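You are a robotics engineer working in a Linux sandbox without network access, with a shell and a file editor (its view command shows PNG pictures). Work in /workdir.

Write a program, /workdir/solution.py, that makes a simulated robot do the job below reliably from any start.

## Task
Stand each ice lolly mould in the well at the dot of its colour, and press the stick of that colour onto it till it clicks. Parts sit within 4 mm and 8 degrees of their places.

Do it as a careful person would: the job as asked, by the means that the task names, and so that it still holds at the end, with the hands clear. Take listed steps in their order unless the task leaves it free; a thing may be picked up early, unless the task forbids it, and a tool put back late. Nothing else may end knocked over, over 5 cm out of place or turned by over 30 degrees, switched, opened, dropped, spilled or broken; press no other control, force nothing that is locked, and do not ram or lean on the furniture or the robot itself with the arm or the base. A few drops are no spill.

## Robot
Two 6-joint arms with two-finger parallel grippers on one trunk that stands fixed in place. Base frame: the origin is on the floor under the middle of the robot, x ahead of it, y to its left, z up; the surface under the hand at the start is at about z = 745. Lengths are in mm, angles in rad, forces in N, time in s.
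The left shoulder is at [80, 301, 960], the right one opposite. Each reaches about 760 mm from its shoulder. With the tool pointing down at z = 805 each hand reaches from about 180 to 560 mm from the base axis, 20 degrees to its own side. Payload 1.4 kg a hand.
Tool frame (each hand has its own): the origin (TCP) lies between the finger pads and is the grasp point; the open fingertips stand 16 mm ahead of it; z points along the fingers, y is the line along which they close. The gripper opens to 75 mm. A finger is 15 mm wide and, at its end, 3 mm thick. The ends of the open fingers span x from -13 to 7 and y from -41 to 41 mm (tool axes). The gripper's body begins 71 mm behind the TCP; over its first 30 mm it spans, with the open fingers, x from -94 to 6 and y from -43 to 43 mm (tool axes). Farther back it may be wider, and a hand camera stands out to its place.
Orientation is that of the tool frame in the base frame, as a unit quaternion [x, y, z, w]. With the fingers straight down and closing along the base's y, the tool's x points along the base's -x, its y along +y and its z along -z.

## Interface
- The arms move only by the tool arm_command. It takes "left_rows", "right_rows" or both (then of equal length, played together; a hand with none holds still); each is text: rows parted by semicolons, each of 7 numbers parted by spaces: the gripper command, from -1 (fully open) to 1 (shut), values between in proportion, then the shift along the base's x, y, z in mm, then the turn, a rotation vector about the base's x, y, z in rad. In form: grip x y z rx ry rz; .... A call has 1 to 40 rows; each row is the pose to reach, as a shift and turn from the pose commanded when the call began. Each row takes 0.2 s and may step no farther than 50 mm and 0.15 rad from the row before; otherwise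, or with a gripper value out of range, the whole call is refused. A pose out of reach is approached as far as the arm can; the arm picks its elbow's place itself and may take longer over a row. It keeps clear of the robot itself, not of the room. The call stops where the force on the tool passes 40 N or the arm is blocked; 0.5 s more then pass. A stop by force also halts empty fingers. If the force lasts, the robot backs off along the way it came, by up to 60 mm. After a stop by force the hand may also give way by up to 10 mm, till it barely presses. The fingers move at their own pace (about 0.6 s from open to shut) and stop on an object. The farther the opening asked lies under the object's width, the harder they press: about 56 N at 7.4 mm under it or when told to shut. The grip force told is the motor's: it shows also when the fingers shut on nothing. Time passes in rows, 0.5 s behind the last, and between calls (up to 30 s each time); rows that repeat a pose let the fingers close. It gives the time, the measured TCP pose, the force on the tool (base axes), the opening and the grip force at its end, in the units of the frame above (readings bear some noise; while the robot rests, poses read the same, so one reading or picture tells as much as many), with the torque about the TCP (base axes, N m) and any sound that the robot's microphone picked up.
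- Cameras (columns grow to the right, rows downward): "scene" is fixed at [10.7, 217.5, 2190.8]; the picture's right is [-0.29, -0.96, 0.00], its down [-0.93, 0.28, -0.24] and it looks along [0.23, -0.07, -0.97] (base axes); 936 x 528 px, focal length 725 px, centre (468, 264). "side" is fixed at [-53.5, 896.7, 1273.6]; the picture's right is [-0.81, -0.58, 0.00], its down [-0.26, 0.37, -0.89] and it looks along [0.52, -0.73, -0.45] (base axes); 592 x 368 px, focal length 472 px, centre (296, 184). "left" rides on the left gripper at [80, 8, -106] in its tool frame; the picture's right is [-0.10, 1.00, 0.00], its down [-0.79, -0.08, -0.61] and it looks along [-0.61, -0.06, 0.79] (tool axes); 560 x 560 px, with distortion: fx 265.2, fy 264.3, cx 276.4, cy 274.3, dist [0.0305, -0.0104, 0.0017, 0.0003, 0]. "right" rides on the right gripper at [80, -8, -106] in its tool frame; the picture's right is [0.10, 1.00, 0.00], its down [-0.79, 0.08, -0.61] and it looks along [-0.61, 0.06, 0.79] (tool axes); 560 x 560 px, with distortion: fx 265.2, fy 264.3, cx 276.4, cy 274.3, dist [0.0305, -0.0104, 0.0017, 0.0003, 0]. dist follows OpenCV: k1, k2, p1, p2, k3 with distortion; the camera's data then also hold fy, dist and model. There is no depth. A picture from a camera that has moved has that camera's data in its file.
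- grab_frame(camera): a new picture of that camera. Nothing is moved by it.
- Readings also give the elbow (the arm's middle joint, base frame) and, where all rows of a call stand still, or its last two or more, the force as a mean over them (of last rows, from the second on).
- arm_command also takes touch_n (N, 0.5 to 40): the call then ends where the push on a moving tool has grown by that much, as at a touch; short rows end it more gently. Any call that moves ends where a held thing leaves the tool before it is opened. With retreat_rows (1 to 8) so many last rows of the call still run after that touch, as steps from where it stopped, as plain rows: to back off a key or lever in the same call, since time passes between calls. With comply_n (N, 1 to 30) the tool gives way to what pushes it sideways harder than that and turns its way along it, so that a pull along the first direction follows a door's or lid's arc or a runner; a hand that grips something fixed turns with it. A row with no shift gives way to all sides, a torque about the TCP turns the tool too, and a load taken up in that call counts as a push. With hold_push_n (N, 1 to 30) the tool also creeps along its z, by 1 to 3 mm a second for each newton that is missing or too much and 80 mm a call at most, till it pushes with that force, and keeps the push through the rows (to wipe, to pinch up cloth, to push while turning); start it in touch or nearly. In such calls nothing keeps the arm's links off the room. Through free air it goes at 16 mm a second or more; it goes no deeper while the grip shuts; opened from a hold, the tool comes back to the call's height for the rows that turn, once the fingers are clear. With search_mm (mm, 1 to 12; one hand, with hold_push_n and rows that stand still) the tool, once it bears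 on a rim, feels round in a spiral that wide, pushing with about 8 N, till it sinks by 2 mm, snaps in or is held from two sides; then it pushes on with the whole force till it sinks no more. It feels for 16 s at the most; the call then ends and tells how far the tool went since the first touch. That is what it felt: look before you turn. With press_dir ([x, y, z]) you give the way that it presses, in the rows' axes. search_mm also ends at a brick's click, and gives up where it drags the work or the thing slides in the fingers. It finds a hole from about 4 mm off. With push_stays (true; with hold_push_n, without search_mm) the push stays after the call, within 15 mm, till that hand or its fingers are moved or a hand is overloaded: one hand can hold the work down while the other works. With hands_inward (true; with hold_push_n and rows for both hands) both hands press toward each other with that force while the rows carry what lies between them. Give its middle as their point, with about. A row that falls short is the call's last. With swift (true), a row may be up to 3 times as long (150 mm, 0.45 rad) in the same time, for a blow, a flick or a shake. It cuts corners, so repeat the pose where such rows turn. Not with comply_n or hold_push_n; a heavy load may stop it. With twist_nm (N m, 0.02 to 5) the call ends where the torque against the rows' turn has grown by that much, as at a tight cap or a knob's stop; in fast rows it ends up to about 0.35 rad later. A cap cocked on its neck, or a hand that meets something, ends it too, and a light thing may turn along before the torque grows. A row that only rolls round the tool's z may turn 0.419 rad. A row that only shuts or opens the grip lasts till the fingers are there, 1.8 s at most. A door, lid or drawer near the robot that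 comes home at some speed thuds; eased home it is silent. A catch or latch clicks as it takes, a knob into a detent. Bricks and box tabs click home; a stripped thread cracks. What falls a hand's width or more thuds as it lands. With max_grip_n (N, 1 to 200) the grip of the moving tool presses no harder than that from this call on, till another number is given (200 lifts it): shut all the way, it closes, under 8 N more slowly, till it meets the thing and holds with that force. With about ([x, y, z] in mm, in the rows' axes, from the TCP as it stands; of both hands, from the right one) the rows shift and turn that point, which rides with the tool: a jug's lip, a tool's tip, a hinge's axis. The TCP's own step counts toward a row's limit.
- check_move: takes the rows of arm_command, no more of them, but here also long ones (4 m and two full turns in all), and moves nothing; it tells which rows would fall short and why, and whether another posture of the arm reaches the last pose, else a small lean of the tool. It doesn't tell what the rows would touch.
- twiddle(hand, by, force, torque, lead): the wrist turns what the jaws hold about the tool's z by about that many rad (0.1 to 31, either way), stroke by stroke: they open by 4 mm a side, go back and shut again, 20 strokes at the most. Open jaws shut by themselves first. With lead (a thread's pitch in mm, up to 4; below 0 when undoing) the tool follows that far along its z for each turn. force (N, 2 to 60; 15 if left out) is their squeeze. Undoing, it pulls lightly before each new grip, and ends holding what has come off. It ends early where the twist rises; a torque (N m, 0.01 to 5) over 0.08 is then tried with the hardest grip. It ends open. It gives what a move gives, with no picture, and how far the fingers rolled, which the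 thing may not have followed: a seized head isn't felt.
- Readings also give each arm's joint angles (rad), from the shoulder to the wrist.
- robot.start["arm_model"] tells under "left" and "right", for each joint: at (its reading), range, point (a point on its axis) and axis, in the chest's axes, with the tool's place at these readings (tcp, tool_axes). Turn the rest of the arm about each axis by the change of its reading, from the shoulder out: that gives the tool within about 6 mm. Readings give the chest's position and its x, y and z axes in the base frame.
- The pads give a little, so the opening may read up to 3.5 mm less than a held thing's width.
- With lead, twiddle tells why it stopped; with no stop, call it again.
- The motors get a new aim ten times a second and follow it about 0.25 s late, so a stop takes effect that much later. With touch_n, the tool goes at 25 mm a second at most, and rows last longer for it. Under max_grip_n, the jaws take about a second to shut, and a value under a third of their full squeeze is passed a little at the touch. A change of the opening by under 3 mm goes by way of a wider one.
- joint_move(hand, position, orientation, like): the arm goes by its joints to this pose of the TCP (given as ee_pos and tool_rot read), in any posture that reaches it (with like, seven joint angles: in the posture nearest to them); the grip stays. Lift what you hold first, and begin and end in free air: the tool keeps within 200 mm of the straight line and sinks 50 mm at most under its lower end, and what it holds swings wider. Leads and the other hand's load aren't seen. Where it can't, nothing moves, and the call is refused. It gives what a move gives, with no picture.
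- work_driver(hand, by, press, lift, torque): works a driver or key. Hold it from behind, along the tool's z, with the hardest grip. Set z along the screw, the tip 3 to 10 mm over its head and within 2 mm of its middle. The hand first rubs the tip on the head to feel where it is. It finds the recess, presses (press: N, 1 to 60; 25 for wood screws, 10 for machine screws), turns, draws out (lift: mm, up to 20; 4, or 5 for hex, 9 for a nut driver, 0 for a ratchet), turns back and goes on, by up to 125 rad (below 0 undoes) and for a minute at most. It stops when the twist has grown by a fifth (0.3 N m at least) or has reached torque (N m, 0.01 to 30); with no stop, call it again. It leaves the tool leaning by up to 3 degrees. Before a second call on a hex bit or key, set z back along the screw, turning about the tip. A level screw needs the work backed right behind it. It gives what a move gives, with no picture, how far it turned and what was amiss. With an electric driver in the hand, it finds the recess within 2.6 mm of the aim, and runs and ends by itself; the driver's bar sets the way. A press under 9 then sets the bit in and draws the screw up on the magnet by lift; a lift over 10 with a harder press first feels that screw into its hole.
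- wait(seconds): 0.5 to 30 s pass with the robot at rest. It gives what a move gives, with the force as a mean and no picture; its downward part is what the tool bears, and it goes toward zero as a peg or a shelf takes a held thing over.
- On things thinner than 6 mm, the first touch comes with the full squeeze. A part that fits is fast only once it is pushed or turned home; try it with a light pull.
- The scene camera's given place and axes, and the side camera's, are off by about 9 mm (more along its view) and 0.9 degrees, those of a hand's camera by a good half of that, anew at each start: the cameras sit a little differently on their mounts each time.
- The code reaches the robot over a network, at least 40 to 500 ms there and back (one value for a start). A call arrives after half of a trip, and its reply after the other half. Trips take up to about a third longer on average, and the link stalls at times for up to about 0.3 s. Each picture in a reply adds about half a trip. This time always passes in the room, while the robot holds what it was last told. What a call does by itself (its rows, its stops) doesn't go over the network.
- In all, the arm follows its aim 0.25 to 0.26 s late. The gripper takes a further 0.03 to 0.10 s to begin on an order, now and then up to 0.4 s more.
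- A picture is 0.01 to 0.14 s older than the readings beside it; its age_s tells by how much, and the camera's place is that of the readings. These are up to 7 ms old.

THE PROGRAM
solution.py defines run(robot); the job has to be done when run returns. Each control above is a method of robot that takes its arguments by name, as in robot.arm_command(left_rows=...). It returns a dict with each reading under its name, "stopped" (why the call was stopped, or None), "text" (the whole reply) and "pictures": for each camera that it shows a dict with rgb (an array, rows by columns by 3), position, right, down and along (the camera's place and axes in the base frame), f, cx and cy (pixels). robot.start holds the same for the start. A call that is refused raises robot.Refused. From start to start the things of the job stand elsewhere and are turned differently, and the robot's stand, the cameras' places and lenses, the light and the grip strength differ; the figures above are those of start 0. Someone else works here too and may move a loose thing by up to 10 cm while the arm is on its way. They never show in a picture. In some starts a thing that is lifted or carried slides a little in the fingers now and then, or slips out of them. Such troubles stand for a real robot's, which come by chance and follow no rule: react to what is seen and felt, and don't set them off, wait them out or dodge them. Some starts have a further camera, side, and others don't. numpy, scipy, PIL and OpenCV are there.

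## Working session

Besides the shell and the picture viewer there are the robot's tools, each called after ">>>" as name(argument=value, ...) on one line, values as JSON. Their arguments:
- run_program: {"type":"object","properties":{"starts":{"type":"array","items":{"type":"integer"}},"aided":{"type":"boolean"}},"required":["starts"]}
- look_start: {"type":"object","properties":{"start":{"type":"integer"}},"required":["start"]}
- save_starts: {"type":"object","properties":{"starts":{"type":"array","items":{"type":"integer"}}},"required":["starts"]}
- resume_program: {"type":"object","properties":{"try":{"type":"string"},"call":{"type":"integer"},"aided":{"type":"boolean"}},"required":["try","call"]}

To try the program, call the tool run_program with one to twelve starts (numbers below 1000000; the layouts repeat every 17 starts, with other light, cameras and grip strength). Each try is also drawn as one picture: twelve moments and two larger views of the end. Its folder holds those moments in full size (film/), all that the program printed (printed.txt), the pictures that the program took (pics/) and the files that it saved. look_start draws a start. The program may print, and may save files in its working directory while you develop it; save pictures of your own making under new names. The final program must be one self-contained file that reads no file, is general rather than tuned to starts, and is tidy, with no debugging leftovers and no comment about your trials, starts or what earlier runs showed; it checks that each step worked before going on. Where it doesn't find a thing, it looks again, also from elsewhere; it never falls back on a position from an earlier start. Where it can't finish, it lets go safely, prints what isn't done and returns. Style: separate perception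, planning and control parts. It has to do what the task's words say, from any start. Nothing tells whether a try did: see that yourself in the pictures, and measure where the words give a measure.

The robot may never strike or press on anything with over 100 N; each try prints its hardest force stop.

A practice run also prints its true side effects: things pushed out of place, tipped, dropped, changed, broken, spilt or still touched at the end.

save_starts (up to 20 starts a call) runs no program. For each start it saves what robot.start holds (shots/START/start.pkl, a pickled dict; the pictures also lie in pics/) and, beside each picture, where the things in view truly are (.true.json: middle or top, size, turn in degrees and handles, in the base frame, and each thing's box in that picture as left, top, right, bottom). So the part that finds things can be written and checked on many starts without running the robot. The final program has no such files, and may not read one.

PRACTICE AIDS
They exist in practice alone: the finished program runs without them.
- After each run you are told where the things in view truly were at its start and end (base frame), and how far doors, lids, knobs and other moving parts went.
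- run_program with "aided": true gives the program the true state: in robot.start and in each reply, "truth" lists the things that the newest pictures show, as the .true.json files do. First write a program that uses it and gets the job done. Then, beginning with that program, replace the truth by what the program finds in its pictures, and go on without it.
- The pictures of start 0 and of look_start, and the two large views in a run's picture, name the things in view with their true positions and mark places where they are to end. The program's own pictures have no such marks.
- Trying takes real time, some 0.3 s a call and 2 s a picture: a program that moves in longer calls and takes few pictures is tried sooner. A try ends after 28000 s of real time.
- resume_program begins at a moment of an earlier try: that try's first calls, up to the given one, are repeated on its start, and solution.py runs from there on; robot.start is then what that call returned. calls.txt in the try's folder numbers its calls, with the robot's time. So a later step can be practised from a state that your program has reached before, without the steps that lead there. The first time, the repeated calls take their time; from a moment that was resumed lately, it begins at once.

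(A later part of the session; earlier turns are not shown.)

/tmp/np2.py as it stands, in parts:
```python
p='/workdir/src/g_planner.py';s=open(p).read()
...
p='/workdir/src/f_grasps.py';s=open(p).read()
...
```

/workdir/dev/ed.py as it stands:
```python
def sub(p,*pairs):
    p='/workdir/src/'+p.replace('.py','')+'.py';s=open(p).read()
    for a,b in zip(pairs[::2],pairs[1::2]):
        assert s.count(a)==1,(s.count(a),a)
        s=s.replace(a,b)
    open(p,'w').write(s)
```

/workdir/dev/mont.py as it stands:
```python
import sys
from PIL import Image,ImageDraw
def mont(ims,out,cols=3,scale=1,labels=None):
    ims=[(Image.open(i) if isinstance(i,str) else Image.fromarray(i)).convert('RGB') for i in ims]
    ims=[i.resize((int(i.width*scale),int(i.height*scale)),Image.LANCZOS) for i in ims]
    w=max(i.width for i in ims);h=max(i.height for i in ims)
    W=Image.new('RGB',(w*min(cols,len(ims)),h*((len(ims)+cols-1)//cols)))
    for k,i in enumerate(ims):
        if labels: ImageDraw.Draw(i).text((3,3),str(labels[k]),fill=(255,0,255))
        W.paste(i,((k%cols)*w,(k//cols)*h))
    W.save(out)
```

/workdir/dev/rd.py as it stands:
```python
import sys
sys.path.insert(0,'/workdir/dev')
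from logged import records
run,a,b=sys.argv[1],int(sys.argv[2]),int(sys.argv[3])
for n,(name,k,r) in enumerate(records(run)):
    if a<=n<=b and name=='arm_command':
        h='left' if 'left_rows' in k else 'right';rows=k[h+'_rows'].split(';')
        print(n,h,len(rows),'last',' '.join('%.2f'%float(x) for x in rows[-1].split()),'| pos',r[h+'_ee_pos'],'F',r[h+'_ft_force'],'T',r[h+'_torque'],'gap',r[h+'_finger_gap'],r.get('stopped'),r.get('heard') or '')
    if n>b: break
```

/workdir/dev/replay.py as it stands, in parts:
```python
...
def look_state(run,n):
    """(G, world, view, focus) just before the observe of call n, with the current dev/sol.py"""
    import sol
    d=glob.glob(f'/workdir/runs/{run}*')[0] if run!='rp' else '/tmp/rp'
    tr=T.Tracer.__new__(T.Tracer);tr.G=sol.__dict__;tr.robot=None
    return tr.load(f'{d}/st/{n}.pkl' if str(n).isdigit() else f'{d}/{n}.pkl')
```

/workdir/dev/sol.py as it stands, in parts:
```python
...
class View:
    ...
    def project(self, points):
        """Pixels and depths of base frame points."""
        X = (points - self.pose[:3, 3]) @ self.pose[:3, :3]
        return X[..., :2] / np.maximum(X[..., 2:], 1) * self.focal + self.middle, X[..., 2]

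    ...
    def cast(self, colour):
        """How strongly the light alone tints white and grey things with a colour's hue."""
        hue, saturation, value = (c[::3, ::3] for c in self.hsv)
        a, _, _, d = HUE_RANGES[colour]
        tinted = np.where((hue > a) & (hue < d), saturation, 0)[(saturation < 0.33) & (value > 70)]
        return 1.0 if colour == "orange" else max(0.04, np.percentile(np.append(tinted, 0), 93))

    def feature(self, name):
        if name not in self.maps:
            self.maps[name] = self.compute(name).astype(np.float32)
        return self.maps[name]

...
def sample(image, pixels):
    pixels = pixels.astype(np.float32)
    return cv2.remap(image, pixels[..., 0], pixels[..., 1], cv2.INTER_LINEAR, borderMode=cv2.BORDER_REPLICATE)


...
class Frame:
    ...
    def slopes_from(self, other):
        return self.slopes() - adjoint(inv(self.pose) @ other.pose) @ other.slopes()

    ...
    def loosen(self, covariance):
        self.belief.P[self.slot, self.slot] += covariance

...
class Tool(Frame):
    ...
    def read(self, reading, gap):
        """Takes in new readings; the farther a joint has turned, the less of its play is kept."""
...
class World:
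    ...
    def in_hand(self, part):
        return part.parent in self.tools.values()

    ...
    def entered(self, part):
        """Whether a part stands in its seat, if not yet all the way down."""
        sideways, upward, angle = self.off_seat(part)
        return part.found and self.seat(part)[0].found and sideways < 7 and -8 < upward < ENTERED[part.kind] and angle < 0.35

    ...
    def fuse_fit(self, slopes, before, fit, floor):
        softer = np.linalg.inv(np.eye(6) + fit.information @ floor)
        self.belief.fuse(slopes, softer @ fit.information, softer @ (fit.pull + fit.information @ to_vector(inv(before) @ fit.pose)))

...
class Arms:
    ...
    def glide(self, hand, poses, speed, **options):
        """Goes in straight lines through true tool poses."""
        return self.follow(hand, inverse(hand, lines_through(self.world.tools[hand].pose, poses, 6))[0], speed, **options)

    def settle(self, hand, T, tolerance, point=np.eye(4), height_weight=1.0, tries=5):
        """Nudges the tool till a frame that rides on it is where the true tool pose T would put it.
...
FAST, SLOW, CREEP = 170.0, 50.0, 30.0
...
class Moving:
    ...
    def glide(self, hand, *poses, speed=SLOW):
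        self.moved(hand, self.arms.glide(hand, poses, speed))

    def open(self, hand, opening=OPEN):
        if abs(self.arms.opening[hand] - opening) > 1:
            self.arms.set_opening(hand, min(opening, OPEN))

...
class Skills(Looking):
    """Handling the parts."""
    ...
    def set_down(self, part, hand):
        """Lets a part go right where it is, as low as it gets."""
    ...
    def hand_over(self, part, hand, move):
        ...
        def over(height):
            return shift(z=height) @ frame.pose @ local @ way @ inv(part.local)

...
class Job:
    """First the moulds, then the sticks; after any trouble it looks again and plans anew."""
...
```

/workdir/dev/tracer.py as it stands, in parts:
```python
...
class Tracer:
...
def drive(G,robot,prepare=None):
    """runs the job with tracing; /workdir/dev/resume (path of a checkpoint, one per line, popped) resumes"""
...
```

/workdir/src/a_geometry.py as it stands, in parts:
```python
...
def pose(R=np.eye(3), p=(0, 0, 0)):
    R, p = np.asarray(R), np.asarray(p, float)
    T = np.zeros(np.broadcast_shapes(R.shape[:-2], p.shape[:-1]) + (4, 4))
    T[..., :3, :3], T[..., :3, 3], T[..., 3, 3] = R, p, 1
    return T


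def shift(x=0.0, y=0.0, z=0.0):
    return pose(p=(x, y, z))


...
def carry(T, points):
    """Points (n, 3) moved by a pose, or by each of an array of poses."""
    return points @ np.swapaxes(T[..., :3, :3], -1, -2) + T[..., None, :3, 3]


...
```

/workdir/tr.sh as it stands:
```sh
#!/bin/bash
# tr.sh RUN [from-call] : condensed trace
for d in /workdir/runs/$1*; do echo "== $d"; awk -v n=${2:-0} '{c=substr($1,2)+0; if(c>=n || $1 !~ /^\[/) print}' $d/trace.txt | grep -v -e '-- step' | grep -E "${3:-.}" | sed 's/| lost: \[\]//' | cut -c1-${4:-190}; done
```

```bash
cd /workdir && cat dev/ed.py; ./tr.sh 032 0 '!!' 120 | grep -v 'None snap' | head -30; grep -n "RACK\b\|^MOULD\|^STAND\|^STICK" src/dims.py | head; cat src/dims.py; sed -n 1,60p src/g_planner.py
```

```text
def sub(p,*pairs):
    p='/workdir/src/'+p.replace('.py','')+'.py';s=open(p).read()
    for a,b in zip(pairs[::2],pairs[1::2]):
        assert s.count(a)==1,(s.count(a),a)
        s=s.replace(a,b)
    open(p,'w').write(s)
== /workdir/runs/032_start55
== /workdir/runs/032_start57
== /workdir/runs/032_start58
== /workdir/runs/032_start59
== /workdir/runs/032_start63
== /workdir/runs/032_start64
== /workdir/runs/032_start66
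1:MOULD = dict(x=27.0, y=41.0, r=7.6, height=72.0, foot_x=19.5, foot_y=33.5, foot_r=6.0, wall=2.4)
2:STICK = dict(x=29.1, y=42.9, r=8.6, flange=2.75, plug_x=21.7, plug_y=34.8, plug_r=5.3, plug=6.0, chamfer=1.5,
5:STAND = dict(x=248.0, y=83.7, r=17.3, base=5.6, floor=10.0, plate=10.0, height=36.0, pitch=46.1, well_x=31.5, well_y=45.6, well_r=11.8,
8:RACK = dict(x=190.0, y=221.5, r=18.0, rim=10.0, flare=1.0, row=50.0, deck=46.0, front=76.0, back=76.0, height=60.0, hole_r=7.0)
MOULD = dict(x=27.0, y=41.0, r=7.6, height=72.0, foot_x=19.5, foot_y=33.5, foot_r=6.0, wall=2.4)
STICK = dict(x=29.1, y=42.9, r=8.6, flange=2.75, plug_x=21.7, plug_y=34.8, plug_r=5.3, plug=6.0, chamfer=1.5,
             blade_x=3.6, blade_y=11.85, blade=54.6, point=3.9, point_y=7.7,
             grip_x=10.6, grip_y=23.5, neck_y=18.7, grip_r=2.4, grip=36.5, ear_r=4.2, ear_y=8.6, ear_z=34.5)
STAND = dict(x=248.0, y=83.7, r=17.3, base=5.6, floor=10.0, plate=10.0, height=36.0, pitch=46.1, well_x=31.5, well_y=45.6, well_r=11.8,
             wall=3.8, dot_y=-31.6, dot_r=6.6)
TRAY = dict(x=189.5, y=220.3, r=16.5, rim=9.0, flare=0.3)
RACK = dict(x=190.0, y=221.5, r=18.0, rim=10.0, flare=1.0, row=50.0, deck=46.0, front=76.0, back=76.0, height=60.0, hole_r=7.0)
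LEAFLET = dict(x=420.0, y=149.0, height=265.0)
# ======================================================================================
# Planning: routes, picks, hand-overs and places
# ======================================================================================

PARKED = {h: inverse(h, tool_pose((185, 540 * s, 1010), rad(62 * s), rad(12)))[0] for h, s in SIDE.items()}
PARKED_LOADED = {h: inverse(h, tool_pose((310, 80 + 300 * s, 920), rad(20 * s), rad(12)))[0] for h, s in SIDE.items()}
EASY_JOINTS = np.array([0.0, 0.2, 0.1, -0.9, 0.0, 0.0])
JOINT_LEVERS = np.array([450, 450, 350, 220, 180, 110])
ENTRY_HEIGHT = {"mould": 88.0, "stick": 98.0}
MOST_LEAN = {"mould": 1.3, "stick": 0.8}
SPARE, TIPPED = 10.0, rad(42)
LEAST_GAPS, GRAZING = (1.5, 0.5, -1.5), -2.0
HANDOVER_COST, ASIDE_COST = 4.0, 8.0
LIFT_STEP = np.array([8, 8, 5, 0.14, 0.14, 0.2] * 2 + [14])

Pick = namedtuple("Pick", "hand grasp cost least")
Seating = namedtuple("Seating", "way cost")
Handover = namedtuple("Handover", "grasp meeting cost")
Laying = namedtuple("Laying", "place cost")
Shifting = namedtuple("Shifting", "hand grasp way cost")
Raking = namedtuple("Raking", "grasp way cost")


class Planner:
    """Chooses poses and paths from what the world model holds; it moves nothing."""

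    def __init__(self, world):
        self.world = world
        self.random, self.failures = np.random.default_rng(1), []
        self.turns = pose(Rotation.random(1500, random_state=2).as_matrix())

    # ---- what an arm can do

    def reach(self, hand, poses):
        """True joint angles for tool poses, and the room that they and their readings leave."""
        joints, room = inverse(hand, poses)
        return joints, np.minimum(room, joint_room(joints - self.world.tools[hand].offsets))

    def obstacles(self, *without):
        world = self.world
        things = [t for t in world.fixtures + world.parts if t.found and t not in without and t.parent not in without]
        room = [(SHELF_SHAPE, np.eye(4), 4)] + [(UNSEEN_SHAPE, np.eye(4), 0)] * (not world.surveyed)
        return [(t.shape, t.pose, 0 if t.sure else 6) for t in things] + room

    def gaps(self, bodies, obstacles, enough=12.0):
        return np.minimum(clearance(bodies, obstacles, enough), table_clearance(bodies))

    def arm_gaps(self, hand, joints, opening, obstacles, enough=12.0):
        bodies = gripper_bodies(hand, forward(hand, joints), opening) + link_bodies(hand, joints)[1:]
        return self.gaps(bodies, obstacles, enough)

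    def rate_stations(self, hand, stations, obstacles, least):
        """The cost of going through some stations (tool poses, opening), for each of an array of options."""
        solved = [self.reach(hand, poses) for poses, _ in stations]
        room = np.min([r for _, r in solved], 0)
        gap = np.min([table_clearance(gripper_bodies(hand, poses, opening)) for poses, opening in stations], 0)
        for (joints, _), (_, opening) in zip(solved, stations):
            alive = (gap > least - 3) & (room > 0)
            gap[~alive] -= 1
            if alive.any():
```

```bash
cd /workdir && python3 - <<'EOF'
import sys; sys.path.insert(0,'dev')
from ed import sub
sub('e_world',
'''        """Measures a thing in the newest view: True if it is there, False if it is gone, None if unclear."""
''','''        """Measures a thing in the newest view: True if it is there, False if it is gone, None if unclear.

        Glare can wipe out much of a held part's outline; a fit to what is left of it counts for little.
        """
''',
'''                thing.loosen(extra)
                self.fuse_fit(thing.slopes_from(camera), thing.pose, fit, floor)
''','''                thing.loosen(extra)
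                doubt = np.exp(30 * max(0, 0.68 - fit.support) * self.in_hand(thing))
                self.fuse_fit(thing.slopes_from(camera), thing.pose, fit, doubt * floor)
''')
sub('i_skills',
'''FAST, SLOW, CREEP''','''# How far beside its well's middle a mould is aimed, from one landing on the rim to the next.
AIMS = ((0, 0), (0, 0), (3, 0), (-3, 0), (0, 3), (0, -3))
FAST, SLOW, CREEP''',
'''    """Handling the parts."""

''','''    """Handling the parts."""

    def __init__(self, robot):
        super().__init__(robot)
        self.watched_from = {}

''',
'''        """Carries a part over its seat and sets it there, while the other hand's camera watches from the side."""''',
'''        """Carries a part over its seat and sets it there, while the other hand's camera watches, each time from another side."""''',
'''        vantage = self.planner.vantage(part, carry(over(35), np.array([(300, 0, 0), (0, 0, -300)])), over(35))
''','''        eyes = [*carry(over(35), np.array([(300, 0, 0), (0, 0, -300)])), *self.watched_from.get(part, ())]
        vantage = self.planner.vantage(part, eyes, over(35))
''',
'''            cameras.append(vantage[0])
''','''            cameras.append(vantage[0])
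            self.watched_from[part] = [world.cameras[vantage[0]].pose[:3, 3]]
''',
'''        for _ in range(6):
            if not self.world.entered(mould):''','''        for aim in AIMS:
            if not self.world.entered(mould):''',
'''                self.arms.settle(hand, over(31), 1.2, mould.local, 0.3, 4)
                self.glide(hand, over(14), speed=CREEP)''','''                self.arms.settle(hand, shift(*aim) @ over(31), 1.2, mould.local, 0.3, 4)
                self.glide(hand, shift(*aim) @ over(14), speed=CREEP)''')
sub('j_job',
'''after two fumbled hand-overs it is laid down''','''after three fumbles it is laid down''',
'''self.aside or self.fumbles > 1 or self.tries[part] >= self.PATIENCE)
''','''self.aside or self.fumbles > 2 or self.tries[part] >= self.PATIENCE)
        self.fumbles += 1
''',
'''            self.fumbles += 1
            skills.hand_over(part, hand, move)
            self.fumbles = 0
''','''            skills.hand_over(part, hand, move)
''',
'''skills.set_down(part, hand)

    def put_rack_back''','''skills.set_down(part, hand)
        self.fumbles = 0

    def put_rack_back''')
EOF
cat dev/w_53.py dev/w_job.py; grep -n "def shift" -A4 src/a_geometry.py; cat build.py; grep -n "^143\|^14[0-9]" runs/032_start58/calls.txt | head -12
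```

```text
import sys
sys.path.insert(0,'/workdir/dev')
import tracer
def run(robot):
    ld=tracer.Tracer.load
    def load(s,path):
        job=ld(s,path);a=job.skills.arms
        if '030_start53' in path:
            a.command={h:a.read_joints(robot.start,h) for h in HANDS};a.adrift=set(HANDS)
            a.opening={h:min(OPEN,robot.start[f'{h}_finger_gap']) for h in HANDS};a.take_in(robot.start)
        job.fumbles=0
        return job
    tracer.Tracer.load=load
    tracer.drive(globals(),robot)
import sys
sys.path.insert(0,'/workdir/dev')
import tracer
def run(robot):
    tracer.drive(globals(),robot)
51:def shift(x=0.0, y=0.0, z=0.0):
52-    return pose(p=(x, y, z))
53-
54-
55-def turn(axis, angle):
import glob,sys
t='\n\n'.join(open(f).read() for f in sorted(glob.glob('/workdir/src/[a-z]_*.py'))).replace('#DIMS\n',open('/workdir/src/dims.py').read())
open('/workdir/dev/sol.py','w').write(t)
if len(sys.argv)>1:
    if sys.argv[1]!='final': t+='\n\n'+open('/workdir/dev/'+sys.argv[1]+'.py').read()
    open('/workdir/solution.py','w').write(t)
140:140 326.1 s arm_command
141:141 327.2 s arm_command
142:142 329.9 s arm_command
143:143 330.1 s grab_frame
144:144 335.4 s arm_command
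145:145 340.2 s arm_command
146:146 342.0 s arm_command
147:147 347.1 s arm_command
148:148 351.6 s arm_command
149:149 351.7 s grab_frame
```

```bash
cd /workdir && cat > dev/w_58.py <<'EOF'
import sys
sys.path.insert(0,'/workdir/dev')
import tracer
def run(robot):
    ld=tracer.Tracer.load
    def load(s,path):
        job=ld(s,path);job.skills.watched_from={};return job
    tracer.Tracer.load=load
    st=Job.step
    Job.step=lambda j: False if j.world.moulds['blue'].home else st(j)
    tracer.drive(globals(),robot)
EOF
python3 build.py w_58 && echo 032_start58:143 > dev/resume && ls dev/stop 2>/dev/null
```

```text
(no output)
```

>>> resume_program(try="032_start58", call=143, aided=true)

```text
start 58: the program ran to its end; ended at 385 s after 22 calls; force stops 0; side effects: none; picture: runs/033_start58/film.png
truly, at the start (base frame, mm): white lolly stand middle [484.0, 258.0, 763.0], turned -35.0 degrees; red lolly mould middle [562.0, 581.0, 785.0], turned -126.0 degrees; orange lolly mould middle [487.0, 586.0, 785.0], turned -166.0 degrees; yellow lolly mould middle [561.0, 506.0, 785.0], turned -88.0 degrees; green lolly mould middle [461.0, 478.0, 785.0], turned -81.0 degrees; blue lolly mould middle [360.0, 609.0, 781.0], turned -164.0 degrees; red lolly stick middle [372.0, 86.0, 762.0], turned -85.0 degrees; orange lolly stick middle [718.0, -156.0, 762.0], turned -70.0 degrees; yellow lolly stick middle [508.0, -99.0, 758.0], turned -105.0 degrees; green lolly stick middle [426.0, 84.0, 764.0], turned -86.0 degrees; blue lolly stick middle [601.0, 105.0, 769.0], turned 107.0 degrees; teal tray middle [511.0, 535.0, 751.0], turned -90.0 degrees
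truly, at the end (base frame, mm): white lolly stand middle [484.0, 258.0, 763.0], turned -35.0 degrees; red lolly mould middle [408.0, 310.0, 791.0], turned -33.0 degrees; orange lolly mould middle [446.0, 284.0, 791.0], turned 147.0 degrees; yellow lolly mould middle [484.0, 258.0, 791.0], turned -32.0 degrees; green lolly mould middle [522.0, 232.0, 791.0], turned -33.0 degrees; blue lolly mould middle [560.0, 205.0, 791.0], turned -35.0 degrees; red lolly stick middle [372.0, 86.0, 762.0], turned -85.0 degrees; orange lolly stick middle [718.0, -156.0, 762.0], turned -70.0 degrees; yellow lolly stick middle [508.0, -99.0, 758.0], turned -105.0 degrees; green lolly stick middle [426.0, 84.0, 764.0], turned -86.0 degrees; blue lolly stick middle [601.0, 105.0, 769.0], turned 107.0 degrees; teal tray middle [511.0, 535.0, 751.0], turned -90.0 degrees
Not done: red stick, orange stick, yellow stick, green stick, blue stick
```

```bash
cd /workdir && ./tr.sh 033 0 . 150; sed -i 's/np.exp(30 \* max(0, 0.68/np.exp(0 * max(0, 0.68/' solution.py && grep -c "np.exp(0 \* max" solution.py; echo 032_start58:143 > dev/resume
```

```text
== /workdir/runs/033_start58
[143 t330 r0] resumed ('/workdir/runs/032_start58/ck143.pkl', 143)
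[143 t330 r0] SEAT blue mould left tooltilt 7
[146 t342 r19]   vantage right[ 641.8 -121.2  900.6]
[149 t352 r38]   look left stand:True 1.7mm 0.3d; blue mould:True 0.2mm 0.1d; relerr [-0.  -0.2 -1.9] 
[150 t352 r42]   look right stand:True 1.7mm 0.1d; blue mould:True 1.1mm 0.9d; relerr [0.3 0.3 0.4] 
[151 t355 r47]    glide F [0.2 0.1 0.4] off [ 1.3 35.5  0.1]
[152 t355 r49]   look left stand:True 0.5mm 0.1d; blue mould:True 2.4mm 1.6d; relerr [-0.9 -1.4 -0.5] 
[153 t355 r50]   look right stand:True 0.3mm 0.0d; blue mould:True 1.9mm 0.9d; relerr [-0.1 -0.3 -0. ] 
[155 t359 r54]   settle 5.6->1.9 in 2
[156 t360 r57]    glide F [ 1.5  0.4 -0.1] off [ 0.5 14.6  0.5]
[157 t362 r60]    glide F [ 0.4 -0.4  3.3] off [0.3 0.6 0.4]
[160 t366 r64]   look left stand:True 1.0mm 0.1d; blue mould:True 0.7mm 0.4d 
[161 t366 r66]   look right stand:True 0.4mm 0.0d; blue mould:True 0.9mm 0.7d 
[161 t366 r66]   HOME blue mould [ 0.4 -0.2  0.4] true [560.0, 205.0, 791.0] tilt 0
[165 t385 r79] END cpu 4 rss 228 ['red stick', 'orange stick', 'yellow stick', 'green stick', 'blue stick']
1
```

>>> resume_program(try="032_start58", call=143, aided=true)

```text
start 58: the program ran to its end; ended at 388 s after 24 calls; force stops 0; side effects: none; picture: runs/034_start58/film.png
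truly, at the start (base frame, mm): white lolly stand middle [484.0, 258.0, 763.0], turned -35.0 degrees; red lolly mould middle [562.0, 581.0, 785.0], turned -126.0 degrees; orange lolly mould middle [487.0, 586.0, 785.0], turned -166.0 degrees; yellow lolly mould middle [561.0, 506.0, 785.0], turned -88.0 degrees; green lolly mould middle [461.0, 478.0, 785.0], turned -81.0 degrees; blue lolly mould middle [360.0, 609.0, 781.0], turned -164.0 degrees; red lolly stick middle [372.0, 86.0, 762.0], turned -85.0 degrees; orange lolly stick middle [718.0, -156.0, 762.0], turned -70.0 degrees; yellow lolly stick middle [508.0, -99.0, 758.0], turned -105.0 degrees; green lolly stick middle [426.0, 84.0, 764.0], turned -86.0 degrees; blue lolly stick middle [601.0, 105.0, 769.0], turned 107.0 degrees; teal tray middle [511.0, 535.0, 751.0], turned -90.0 degrees
truly, at the end (base frame, mm): white lolly stand middle [484.0, 258.0, 763.0], turned -34.0 degrees; red lolly mould middle [408.0, 310.0, 791.0], turned -33.0 degrees; orange lolly mould middle [446.0, 284.0, 791.0], turned 148.0 degrees; yellow lolly mould middle [484.0, 258.0, 791.0], turned -32.0 degrees; green lolly mould middle [522.0, 232.0, 791.0], turned -33.0 degrees; blue lolly mould middle [560.0, 206.0, 791.0], turned -36.0 degrees; red lolly stick middle [372.0, 86.0, 762.0], turned -85.0 degrees; orange lolly stick middle [718.0, -156.0, 762.0], turned -70.0 degrees; yellow lolly stick middle [508.0, -99.0, 758.0], turned -105.0 degrees; green lolly stick middle [426.0, 84.0, 764.0], turned -86.0 degrees; blue lolly stick middle [601.0, 105.0, 769.0], turned 107.0 degrees; teal tray middle [511.0, 535.0, 751.0], turned -90.0 degrees
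Not done: red stick, orange stick, yellow stick, green stick, blue stick
```

```bash
cd /workdir && ./tr.sh 034 0 . 150
```

```text
== /workdir/runs/034_start58
[143 t330 r0] resumed ('/workdir/runs/032_start58/ck143.pkl', 143)
[143 t330 r0] SEAT blue mould left tooltilt 7
[146 t342 r17]   vantage right[ 641.8 -121.2  900.6]
[149 t352 r32]   look left stand:True 1.6mm 0.2d; blue mould:True 4.1mm 3.8d; relerr [-0.   0.2 -1.4] 
[150 t352 r37]   look right stand:True 1.5mm 0.2d; blue mould:True 0.9mm 0.1d; relerr [0.5 0.8 0.4] 
[151 t356 r42]    glide F [ 0.4 -0.1 -0.1] off [ 1.1 36.1  0.3]
[152 t356 r43]   look left stand:True 0.9mm 0.1d; blue mould:True 6.2mm 4.8d; relerr [ 0.1 -2.1  2.5] 
[153 t356 r45]   look right stand:True 0.5mm 0.0d; blue mould:True 2.6mm 2.3d; relerr [ 0.7 -2.8  2. ] 
[156 t361 r51]   settle 5.5->1.5 in 3
[157 t362 r54]    glide F [ 1.2 -1.8 -0.2] off [ 1.5 13.6  0.8]
[158 t364 r57]    glide F [-0.9 -0.1  4.9] off [1.4 0.2 0.4]
[162 t369 r65]   look left stand:True 0.5mm 0.1d; blue mould:True 0.5mm 0.9d 
[163 t369 r66]   look right stand:True 0.6mm 0.1d; blue mould:True 1.3mm 0.9d 
[163 t369 r67]   HOME blue mould [ 0.3 -0.1  1.2] true [560.0, 206.0, 791.0] tilt 0
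[167 t388 r79] END cpu 4 rss 228 ['red stick', 'orange stick', 'yellow stick', 'green stick', 'blue stick']
```

```bash
cd /workdir && cat >> dev/w_58.py <<'EOF'
_siw=Skills.stand_in_well
Skills.stand_in_well=lambda s,m,h,over,me: _siw(s,m,h,lambda z: shift(*BIAS)@over(z),me)
BIAS=eval(open('/workdir/dev/variant').read())
EOF
echo "(1.5,5.5)" > dev/variant; python3 build.py w_58; echo 032_start58:143 > dev/resume
```

```text
(no output)
```

>>> resume_program(try="032_start58", call=143, aided=true)

```text
start 58: the program ran to its end; ended at 744 s after 215 calls; force stops 0; side effects: none; picture: runs/035_start58/film.png
truly, at the start (base frame, mm): white lolly stand middle [484.0, 258.0, 763.0], turned -35.0 degrees; red lolly mould middle [562.0, 581.0, 785.0], turned -126.0 degrees; orange lolly mould middle [487.0, 586.0, 785.0], turned -166.0 degrees; yellow lolly mould middle [561.0, 506.0, 785.0], turned -88.0 degrees; green lolly mould middle [461.0, 478.0, 785.0], turned -81.0 degrees; blue lolly mould middle [360.0, 609.0, 781.0], turned -164.0 degrees; red lolly stick middle [372.0, 86.0, 762.0], turned -85.0 degrees; orange lolly stick middle [718.0, -156.0, 762.0], turned -70.0 degrees; yellow lolly stick middle [508.0, -99.0, 758.0], turned -105.0 degrees; green lolly stick middle [426.0, 84.0, 764.0], turned -86.0 degrees; blue lolly stick middle [601.0, 105.0, 769.0], turned 107.0 degrees; teal tray middle [511.0, 535.0, 751.0], turned -90.0 degrees
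truly, at the end (base frame, mm): white lolly stand middle [484.0, 258.0, 763.0], turned -35.0 degrees; red lolly mould middle [408.0, 310.0, 791.0], turned -33.0 degrees; orange lolly mould middle [446.0, 284.0, 791.0], turned 148.0 degrees; yellow lolly mould middle [484.0, 258.0, 791.0], turned -32.0 degrees; green lolly mould middle [522.0, 232.0, 791.0], turned -33.0 degrees; blue lolly mould middle [560.0, 205.0, 791.0], turned 145.0 degrees; red lolly stick middle [372.0, 86.0, 762.0], turned -85.0 degrees; orange lolly stick middle [718.0, -156.0, 762.0], turned -70.0 degrees; yellow lolly stick middle [508.0, -99.0, 758.0], turned -105.0 degrees; green lolly stick middle [426.0, 84.0, 764.0], turned -86.0 degrees; blue lolly stick middle [601.0, 105.0, 769.0], turned 107.0 degrees; teal tray middle [511.0, 535.0, 751.0], turned -90.0 degrees
Trouble: the blue mould slipped out of the fingers
Trouble: the blue mould isn't seen where it was expected
Trouble: the blue mould isn't seen where it was expected
Trouble: the blue mould doesn't go into its well
Trouble: the blue mould slipped out of the fingers
Not done: red stick, orange stick, yellow stick, green stick, blue stick
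```

```bash
cd /workdir && ./tr.sh 035 0 'glide|SEAT|TROUBLE|vantage|HOME|LAY|PICK|END' 150
```

```text
== /workdir/runs/035_start58
[143 t330 r0] SEAT blue mould left tooltilt 7
[147 t343 r27] TROUBLE the blue mould slipped out of the fingers
[152 t352 r45]   vantage left[463.9 323.  886.7]
[155 t360 r57]   vantage left[539.9 498.5 857.8]
[158 t368 r79] PICK blue mould left h1 ah12 mis3/3 sp16 c11.6 total 11.8 least 1.5 tooltilt 20 at [590. 338. 756.] tilt 88 true [592.0, 338.0, 757.0] 
[199 t458 r253] SEAT blue mould left tooltilt 26
[200 t463 r262]   vantage right[ 508.7 -187.4  900.6]
[205 t475 r287]    glide F [-0.4  0.6  0.1] off [ 5.6 33.   0.2]
[207 t475 r292] TROUBLE the blue mould isn't seen where it was expected
[208 t475 r294] SEAT blue mould left tooltilt 27
[211 t486 r311]   vantage right[175.6  86.4 929.7]
[214 t493 r325] TROUBLE the blue mould isn't seen where it was expected
[215 t493 r327] SEAT blue mould left tooltilt 27
[216 t500 r337]   vantage right[ 631.8 -182.4  924.7]
[221 t513 r367]    glide F [ 0.2 -0.6 -0.2] off [ 6.9 33.9  0.3]
[226 t518 r383]    glide F [-0.4 -0.6  4.7] off [ 2.7 30.4  1.4]
[227 t519 r386]    glide F [-0.9  0.7  0.1] off [ 6.8 33.4  0.5]
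[242 t536 r425]    glide F [-2.4 -0.2  4.7] off [ 7.  27.2  0.7]
[248 t543 r441]    glide F [-1.1 -0.9  5.7] off [ 5.7 29.6  0.8]
[249 t544 r443]    glide F [-3.   0.7  0.1] off [ 6.  37.4  0.4]
[253 t548 r454]    glide F [ 0.2 -1.5  4.6] off [ 6.5 28.8  0.9]
[254 t549 r457]    glide F [-2.2 -0.4  0.2] off [ 4.6 34.7  0.3]
[259 t555 r470]    glide F [ 0.1 -1.3  5.9] off [ 4.1 27.6  1.8]
[260 t556 r475]    glide F [-0.1 -0.1 -0.8] off [ 5.9 46.8  0.6]
[260 t556 r475] TROUBLE the blue mould doesn't go into its well
[260 t556 r475] LAY blue mould at [290. 200. 746.]
[266 t576 r513] TROUBLE the blue mould slipped out of the fingers
[270 t581 r523]   vantage left[273.7 170.  942.8]
[273 t588 r530]   vantage left[232.5 355.  833.1]
[276 t596 r544] PICK blue mould right h3 ah12 mis0/2 sp17 c8.4 total 8.4 least 1.5 tooltilt 18 at [278. 179. 758.] tilt 88 true [283.0, 179.0, 757.0] 
[305 t662 r641] SEAT blue mould left tooltilt 14
[306 t666 r649]   vantage right[227.2 162.8 917.3]
[310 t676 r668]    glide F [ 0.1  0.2 -0.6] off [ 3.2 36.   0.5]
[315 t682 r683]    glide F [ 0.9 -0.8  4. ] off [ 7.5 26.9  1.2]
[316 t683 r686]    glide F [-0.4  0.1 -0.4] off [ 7.4 28.6  0.9]
[322 t690 r701]    glide F [-2.9  0.8  2.6] off [ 6.7 25.   1. ]
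[323 t691 r703]    glide F [-1.4 -0.2 -0.4] off [ 4.7 33.   0.5]
[331 t701 r731]    glide F [-0.8 -0.2 -0.1] off [ 7.6 31.2  0.6]
[336 t706 r745]    glide F [-0.2 -0.5  6.4] off [ 5.3 25.8  1.5]
[337 t707 r748]    glide F [0.4 0.8 0.5] off [ 7.6 32.2  0.8]
[344 t715 r766]    glide F [-0.9 -0.7 -0.4] off [ 5.1 33.7  0.6]
[350 t722 r784]    glide F [-1.5  1.3  0.1] off [ 5.3 12.6  0.3]
[351 t723 r788]    glide F [-0.5 -1.2  2.6] off [3.2 0.1 0.3]
[355 t727 r798]   HOME blue mould [0.1 0.2 0.5] true [560.0, 205.0, 791.0] tilt 0
[358 t743 r812] END cpu 37 rss 300 ['red stick', 'orange stick', 'yellow stick', 'green stick', 'blue stick']
```

```bash
cd /workdir && export OMP_NUM_THREADS=1 OPENBLAS_NUM_THREADS=1 && ./tr.sh 035 0 . 170 | awk '{c=substr($1,2)+0} c<216 || (c>=260 && c<306)'; python3 dev/rd.py 035 260 267; rm -f v/a.png; python3 ovz.py 035 203:bm 204:bm 206:bm 207:bm 213:bm 214:bm 219:bm 264:bm
```

```text
== /workdir/runs/035_start58
[143 t330 r0] resumed ('/workdir/runs/032_start58/ck143.pkl', 143)
[143 t330 r0] SEAT blue mould left tooltilt 7
[145 t341 r24]   !! None thud
[146 t342 r25]   !! stopped in row 1 (left hand): the held thing left the tool; the commanded pose is now the measured one None
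[147 t343 r27] TROUBLE the blue mould slipped out of the fingers
[147 t343 r27] SEARCH blue mould
[151 t352 r41]   look scene  
[152 t352 r44]   look side  
[152 t352 r45]   vantage left[463.9 323.  886.7]
[155 t360 r57]   look left blue mould:True 1.5mm 3.0d 
[155 t360 r57]   vantage left[539.9 498.5 857.8]
[158 t368 r73]   look left blue mould:True 2.7mm 3.1d 
[158 t368 r74]   found blue mould True at [590. 338. 756.] tilt 88 true [592.0, 338.0, 757.0] tilt 88
[158 t368 r78] EASING blue mould
[158 t368 r79]   easing False
[158 t368 r79] PICK blue mould left h1 ah12 mis3/3 sp16 c11.6 total 11.8 least 1.5 tooltilt 20 at [590. 338. 756.] tilt 88 true [592.0, 338.0, 757.0] tilt 88
[161 t382 r95]   look left blue mould:True 1.3mm 1.9d 
[161 t382 r96]   adjusted h1 ah12 mis3/3 sp16 c2.0
[163 t385 r100]   look left blue mould:True 0.9mm 0.6d 
[164 t386 r102]   settle 5.3->2.1 in 1
[166 t388 r105]   look left blue mould:True 0.4mm 0.1d 
[166 t388 r105]   settle 2.1->2.1 in 0
[167 t390 r108]   took gap 39.9 of 41.0 F [1.7 0.6 0.9]
[168 t390 r110]   look left blue mould:True 2.8mm 2.4d 
[168 t390 r110]   lift 0.0
[170 t393 r118]   look left blue mould:True 0.1mm 0.1d 
[170 t393 r119] HANDOVER blue mould from left h2 ah7 mis-0/-0 sp20 c1.3 cost 9.8
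[175 t409 r152]   look right blue mould:True 1.8mm 1.8d 
[177 t411 r157]   look right blue mould:True 0.9mm 0.3d 
[180 t416 r165]   settle 2.4->1.3 in 2
[181 t418 r167]   took gap 21.3 of 23.0 F [-1.  -0.9  0.5]
[185 t426 r185]   look right blue mould:True 1.5mm 0.6d 
[185 t426 r186] HANDOVER blue mould from right h0 ah5 mis0/-0 sp20 c1.7 cost 5.1
[190 t443 r222]   look left blue mould:True 2.4mm 0.6d 
[192 t446 r227]   look left blue mould:True 1.4mm 0.4d 
[194 t449 r235]   settle 2.4->1.6 in 1
[195 t450 r239]   took gap 24.7 of 27.0 F [-0.6  0.7  0.3]
[199 t458 r253]   look left blue mould:True 21.0mm 15.8d 
[199 t458 r253] SEAT blue mould left tooltilt 26
[200 t463 r262]   vantage right[ 508.7 -187.4  900.6]
[203 t472 r279]   look left stand:True 1.4mm 0.2d; blue mould:True 1.9mm 1.0d; relerr [ -4.5  -8.  -11.9] 
[204 t472 r282]   look right stand:True 1.8mm 0.2d; blue mould:True 1.6mm 0.1d; relerr [ -4.5  -8.  -11.7] 
[205 t475 r287]    glide F [-0.4  0.6  0.1] off [ 5.6 33.   0.2]
[206 t475 r289]   look left stand:True 0.5mm 0.1d; blue mould:True 0.6mm 0.3d; relerr [ -5.1  -8.4 -12.1] 
[207 t475 r292]   look right stand:True 1.7mm 0.2d; blue mould:False 1.7mm 0.2d; relerr [ -5.1  -8.4 -12. ] | lost: ['blue mould']
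[207 t475 r292] TROUBLE the blue mould isn't seen where it was expected
[207 t475 r292] EXAMINE blue mould
[208 t475 r294]   find_held True
[208 t475 r294]   examined True
[208 t475 r294] SEAT blue mould left tooltilt 27
[211 t486 r311]   vantage right[175.6  86.4 929.7]
[213 t493 r323]   look left stand:True 0.7mm 0.1d; blue mould:True 0.7mm 0.9d; relerr [ -4.6  -8.1 -12.4] 
[214 t493 r325]   look right stand:True 2.4mm 0.4d; blue mould:False 1.7mm 0.4d; relerr [ -4.6  -8.1 -12.4] | lost: ['blue mould']
[214 t493 r325] TROUBLE the blue mould isn't seen where it was expected
[214 t493 r325] EXAMINE blue mould
[215 t493 r327]   find_held True
[215 t493 r327]   examined True
[215 t493 r327] SEAT blue mould left tooltilt 27
[260 t556 r475]    glide F [-0.1 -0.1 -0.8] off [ 5.9 46.8  0.6]
[260 t556 r475] TROUBLE the blue mould doesn't go into its well
[260 t556 r475] LAY blue mould at [290. 200. 746.]
[264 t572 r508]   look left blue mould:True 3.0mm 4.5d 
[265 t575 r512]   !! stopped in row 8 (left hand): the held thing left the tool; the commanded pose is now the measured one None
[266 t576 r513] TROUBLE the blue mould slipped out of the fingers
[266 t576 r513] SEARCH blue mould
[269 t581 r521]   look scene  
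[270 t581 r522]   look side  
[270 t581 r523]   vantage left[273.7 170.  942.8]
[273 t588 r529]   look left blue mould:True 1.3mm 2.6d 
[273 t588 r530]   vantage left[232.5 355.  833.1]
[276 t596 r541]   look left blue mould:True 1.3mm 3.1d 
[276 t596 r541]   found blue mould True at [278. 179. 758.] tilt 88 true [283.0, 179.0, 757.0] tilt 88
[276 t596 r544] PICK blue mould right h3 ah12 mis0/2 sp17 c8.4 total 8.4 least 1.5 tooltilt 18 at [278. 179. 758.] tilt 88 true [283.0, 179.0, 757.0] tilt 88
[282 t617 r565]   look right blue mould:True 5.9mm 1.2d 
[282 t617 r565]   adjusted h3 ah11 mis1/3 sp17 c2.5
[284 t619 r570]   look right blue mould:True 1.1mm 0.2d 
[285 t621 r571]   settle 5.1->1.7 in 1
[287 t623 r574]   look right blue mould:True 0.6mm 0.2d 
[287 t623 r574]   settle 1.7->1.7 in 0
[288 t624 r576]   took gap 37.1 of 37.0 F [ 0.5 -0.9 -0.2]
[289 t624 r578]   look right blue mould:True 1.6mm 2.5d 
[289 t624 r578]   lift 0.0
[291 t628 r585]   look right blue mould:True 0.6mm 0.9d 
[291 t628 r585] HANDOVER blue mould from right h0 ah7 mis-0/0 sp20 c2.1 cost 5.7
[296 t647 r620]   look left blue mould:True 1.8mm 0.4d 
[298 t649 r623]   look left blue mould:True 0.7mm 0.1d 
[300 t653 r627]   settle 2.5->2.0 in 1
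[301 t654 r629]   took gap 25.5 of 27.0 F [ 0.2 -0.4  0.4]
[305 t662 r641]   look left blue mould:True 2.1mm 1.8d 
[305 t662 r641] SEAT blue mould left tooltilt 14
```

View /workdir/v/a.png

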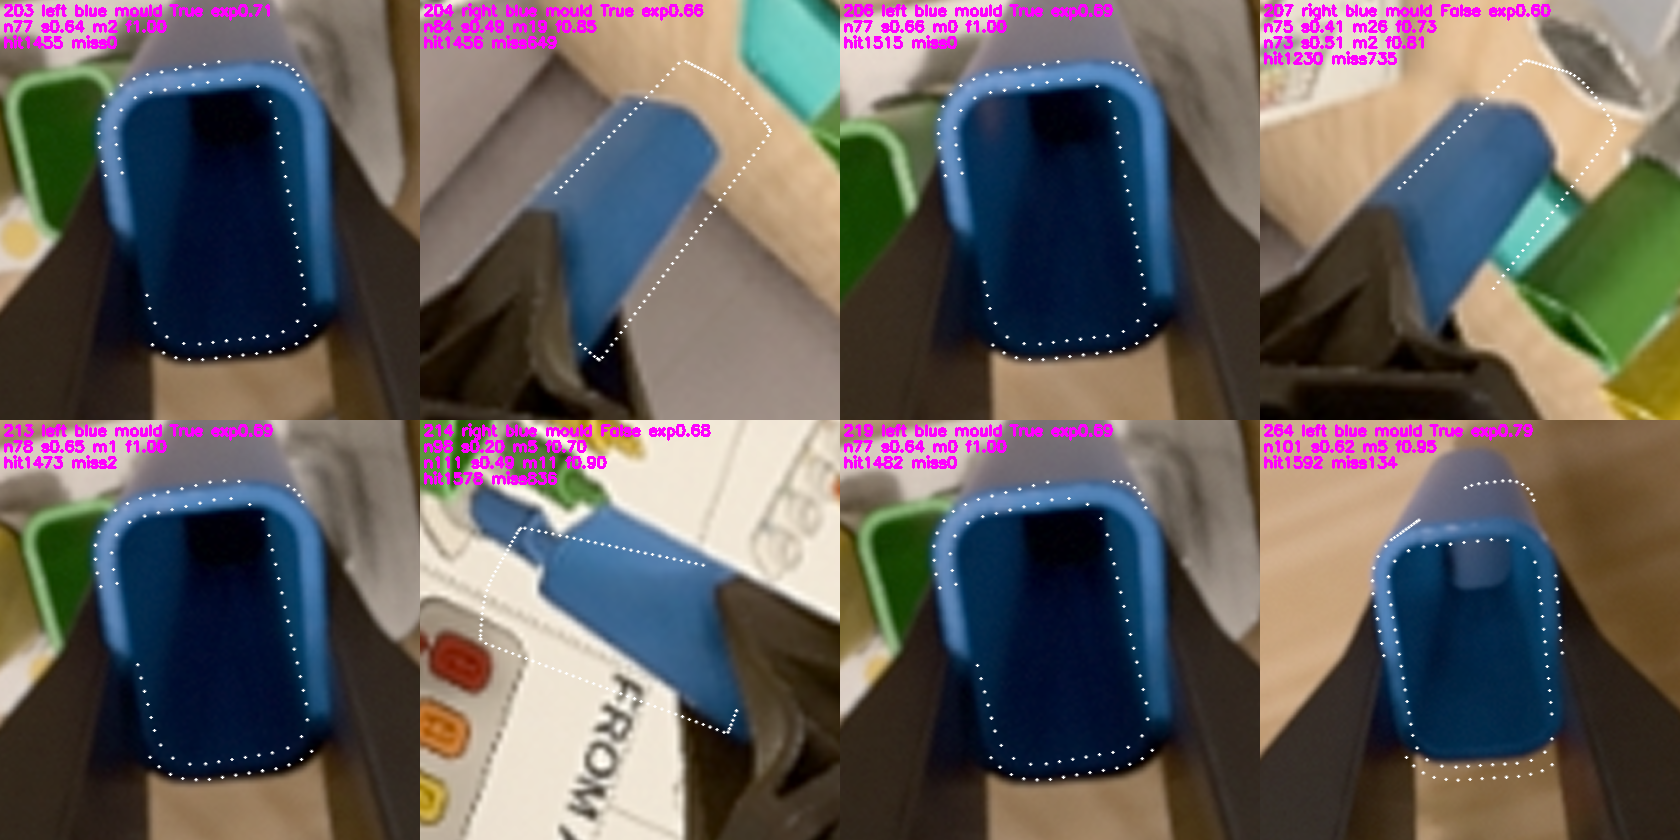

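```bash
cd /workdir && export OMP_NUM_THREADS=1 OPENBLAS_NUM_THREADS=1 && for d in runs/02[4-6]* runs/03[0-2]*; do echo -n "$(basename $d):$(grep -c EXAMINE $d/trace.txt)/$(grep -c find_held $d/trace.txt) "; done; echo; cat > dev/t72.py <<'EOF'
"""feature maps round a held part in own camera: t72.py run:n:colour .."""
import sys
sys.path.insert(0,'/workdir/dev')
import numpy as np,cv2,sol
from replay import look_state
from mont import mont
ims=[]
for a in sys.argv[1:]:
    run,n,c=a.split(':');w,v,focus=look_state(run,n);t=[p for p in w.parts if p.colour[0]+p.kind[0]==c][0]
    px=v.project(sol.carry(t.pose,t.shape.corners))[0];mid=(px.min(0)+px.max(0))/2;half=max(np.ptp(px,axis=0).max()*.9,35);z=140/half
    M=np.array([[z,0,140-z*mid[0]],[0,z,140-z*mid[1]]]);W=lambda i:cv2.warpAffine(i,M,(280,280),flags=cv2.INTER_LINEAR)
    g=lambda f:np.repeat((np.clip(f,0,1)*255).astype(np.uint8)[...,None],3,2)
    h,s,val=v.hsv
    hs=cv2.cvtColor(np.stack([h%360,np.clip(4*s,0,1),s*0+1],-1).astype(np.float32),cv2.COLOR_HSV2RGB)
    row=[W(v.rgb),W((hs*255).astype(np.uint8)),W(g(v.feature(t.colour)))]
    cv2.putText(row[0],f'{a} cast{v.cast(t.colour):.2f}',(3,15),0,.45,(255,0,255),1);ims+=row
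    if 'pts' in a or 1:
        P=v.project(sol.carry(t.pose,np.array([[0,s_*y,z_] for s_ in(1,-1) for y,z_ in((17.5,15),(19,40))])))[0]
        print(a,[tuple(int(100*sol.sample(x,p[None,None])[0,0])/100 for x in v.hsv) for p in P])
mont(ims,'/workdir/v/a.png',6)
EOF
rm -f v/a.png; python3 dev/t72.py 032_start58:143:bm 032_start58:149:bm 032_start58:152:bm 035:199:bm 035:264:bm 035:203:bm 032_start57:88:ym 026_start10:184:bm 026_start10:95:ym 032_start58:125:gm
```

```text
024_start11:0/1 024_start12:0/0 024_start14:0/0 024_start19:0/0 024_start20:0/2 024_start7:2/2 024_start8:1/2 025_start12:0/1 025_start15:2/4 025_start24:1/1 025_start29:1/2 025_start32:1/3 025_start4:0/1 026_start10:1/2 026_start13:0/0 026_start16:2/4 026_start17:2/3 026_start5:0/0 026_start9:0/0 030_start53:1/2 031_start53:0/0 032_start55:1/3 032_start57:1/3 032_start58:1/1 032_start59:0/1 032_start63:0/0 032_start64:0/0 032_start66:0/1 
032_start58:143:bm [(213.11, 0.99, 57.58), (211.62, 0.98, 59.76), (226.21, 0.25, 127.76), (220.6, 0.33, 127.68)]
032_start58:149:bm [(235.07, 0.99, 16.42), (229.86, 0.99, 22.53), (243.64, 0.09, 95.03), (239.05, 0.11, 91.58)]
032_start58:152:bm [(217.9, 0.81, 34.76), (236.1, 0.52, 29.27), (234.13, 0.11, 110.06), (230.06, 0.14, 103.11)]
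035:199:bm [(22.35, 0.23, 113.32), (17.3, 0.19, 106.7), (231.02, 0.99, 19.21), (225.05, 0.98, 25.89)]
035:264:bm [(231.25, 0.24, 97.56), (229.53, 0.28, 99.82), (212.79, 0.98, 50.89), (211.26, 0.99, 49.53)]
035:203:bm [(215.04, 0.51, 140.21), (216.4, 0.45, 118.04), (227.65, 0.99, 26.79), (225.54, 0.99, 28.45)]
032_start57:88:ym [(47.05, 0.83, 200.25), (47.25, 0.86, 197.1), (47.76, 0.88, 193.66), (46.28, 0.99, 67.16)]
026_start10:184:bm [(212.87, 0.58, 162.86), (212.64, 0.6, 160.37), (212.48, 0.62, 159.78), (211.56, 0.65, 158.78)]
026_start10:95:ym [(45.18, 0.88, 236.2), (46.17, 0.89, 240.19), (46.14, 0.88, 241.0), (46.39, 0.89, 239.8)]
032_start58:125:gm [(91.94, 0.63, 104.53), (91.85, 0.71, 102.08), (93.53, 0.71, 100.54), (94.74, 0.99, 23.32)]
```

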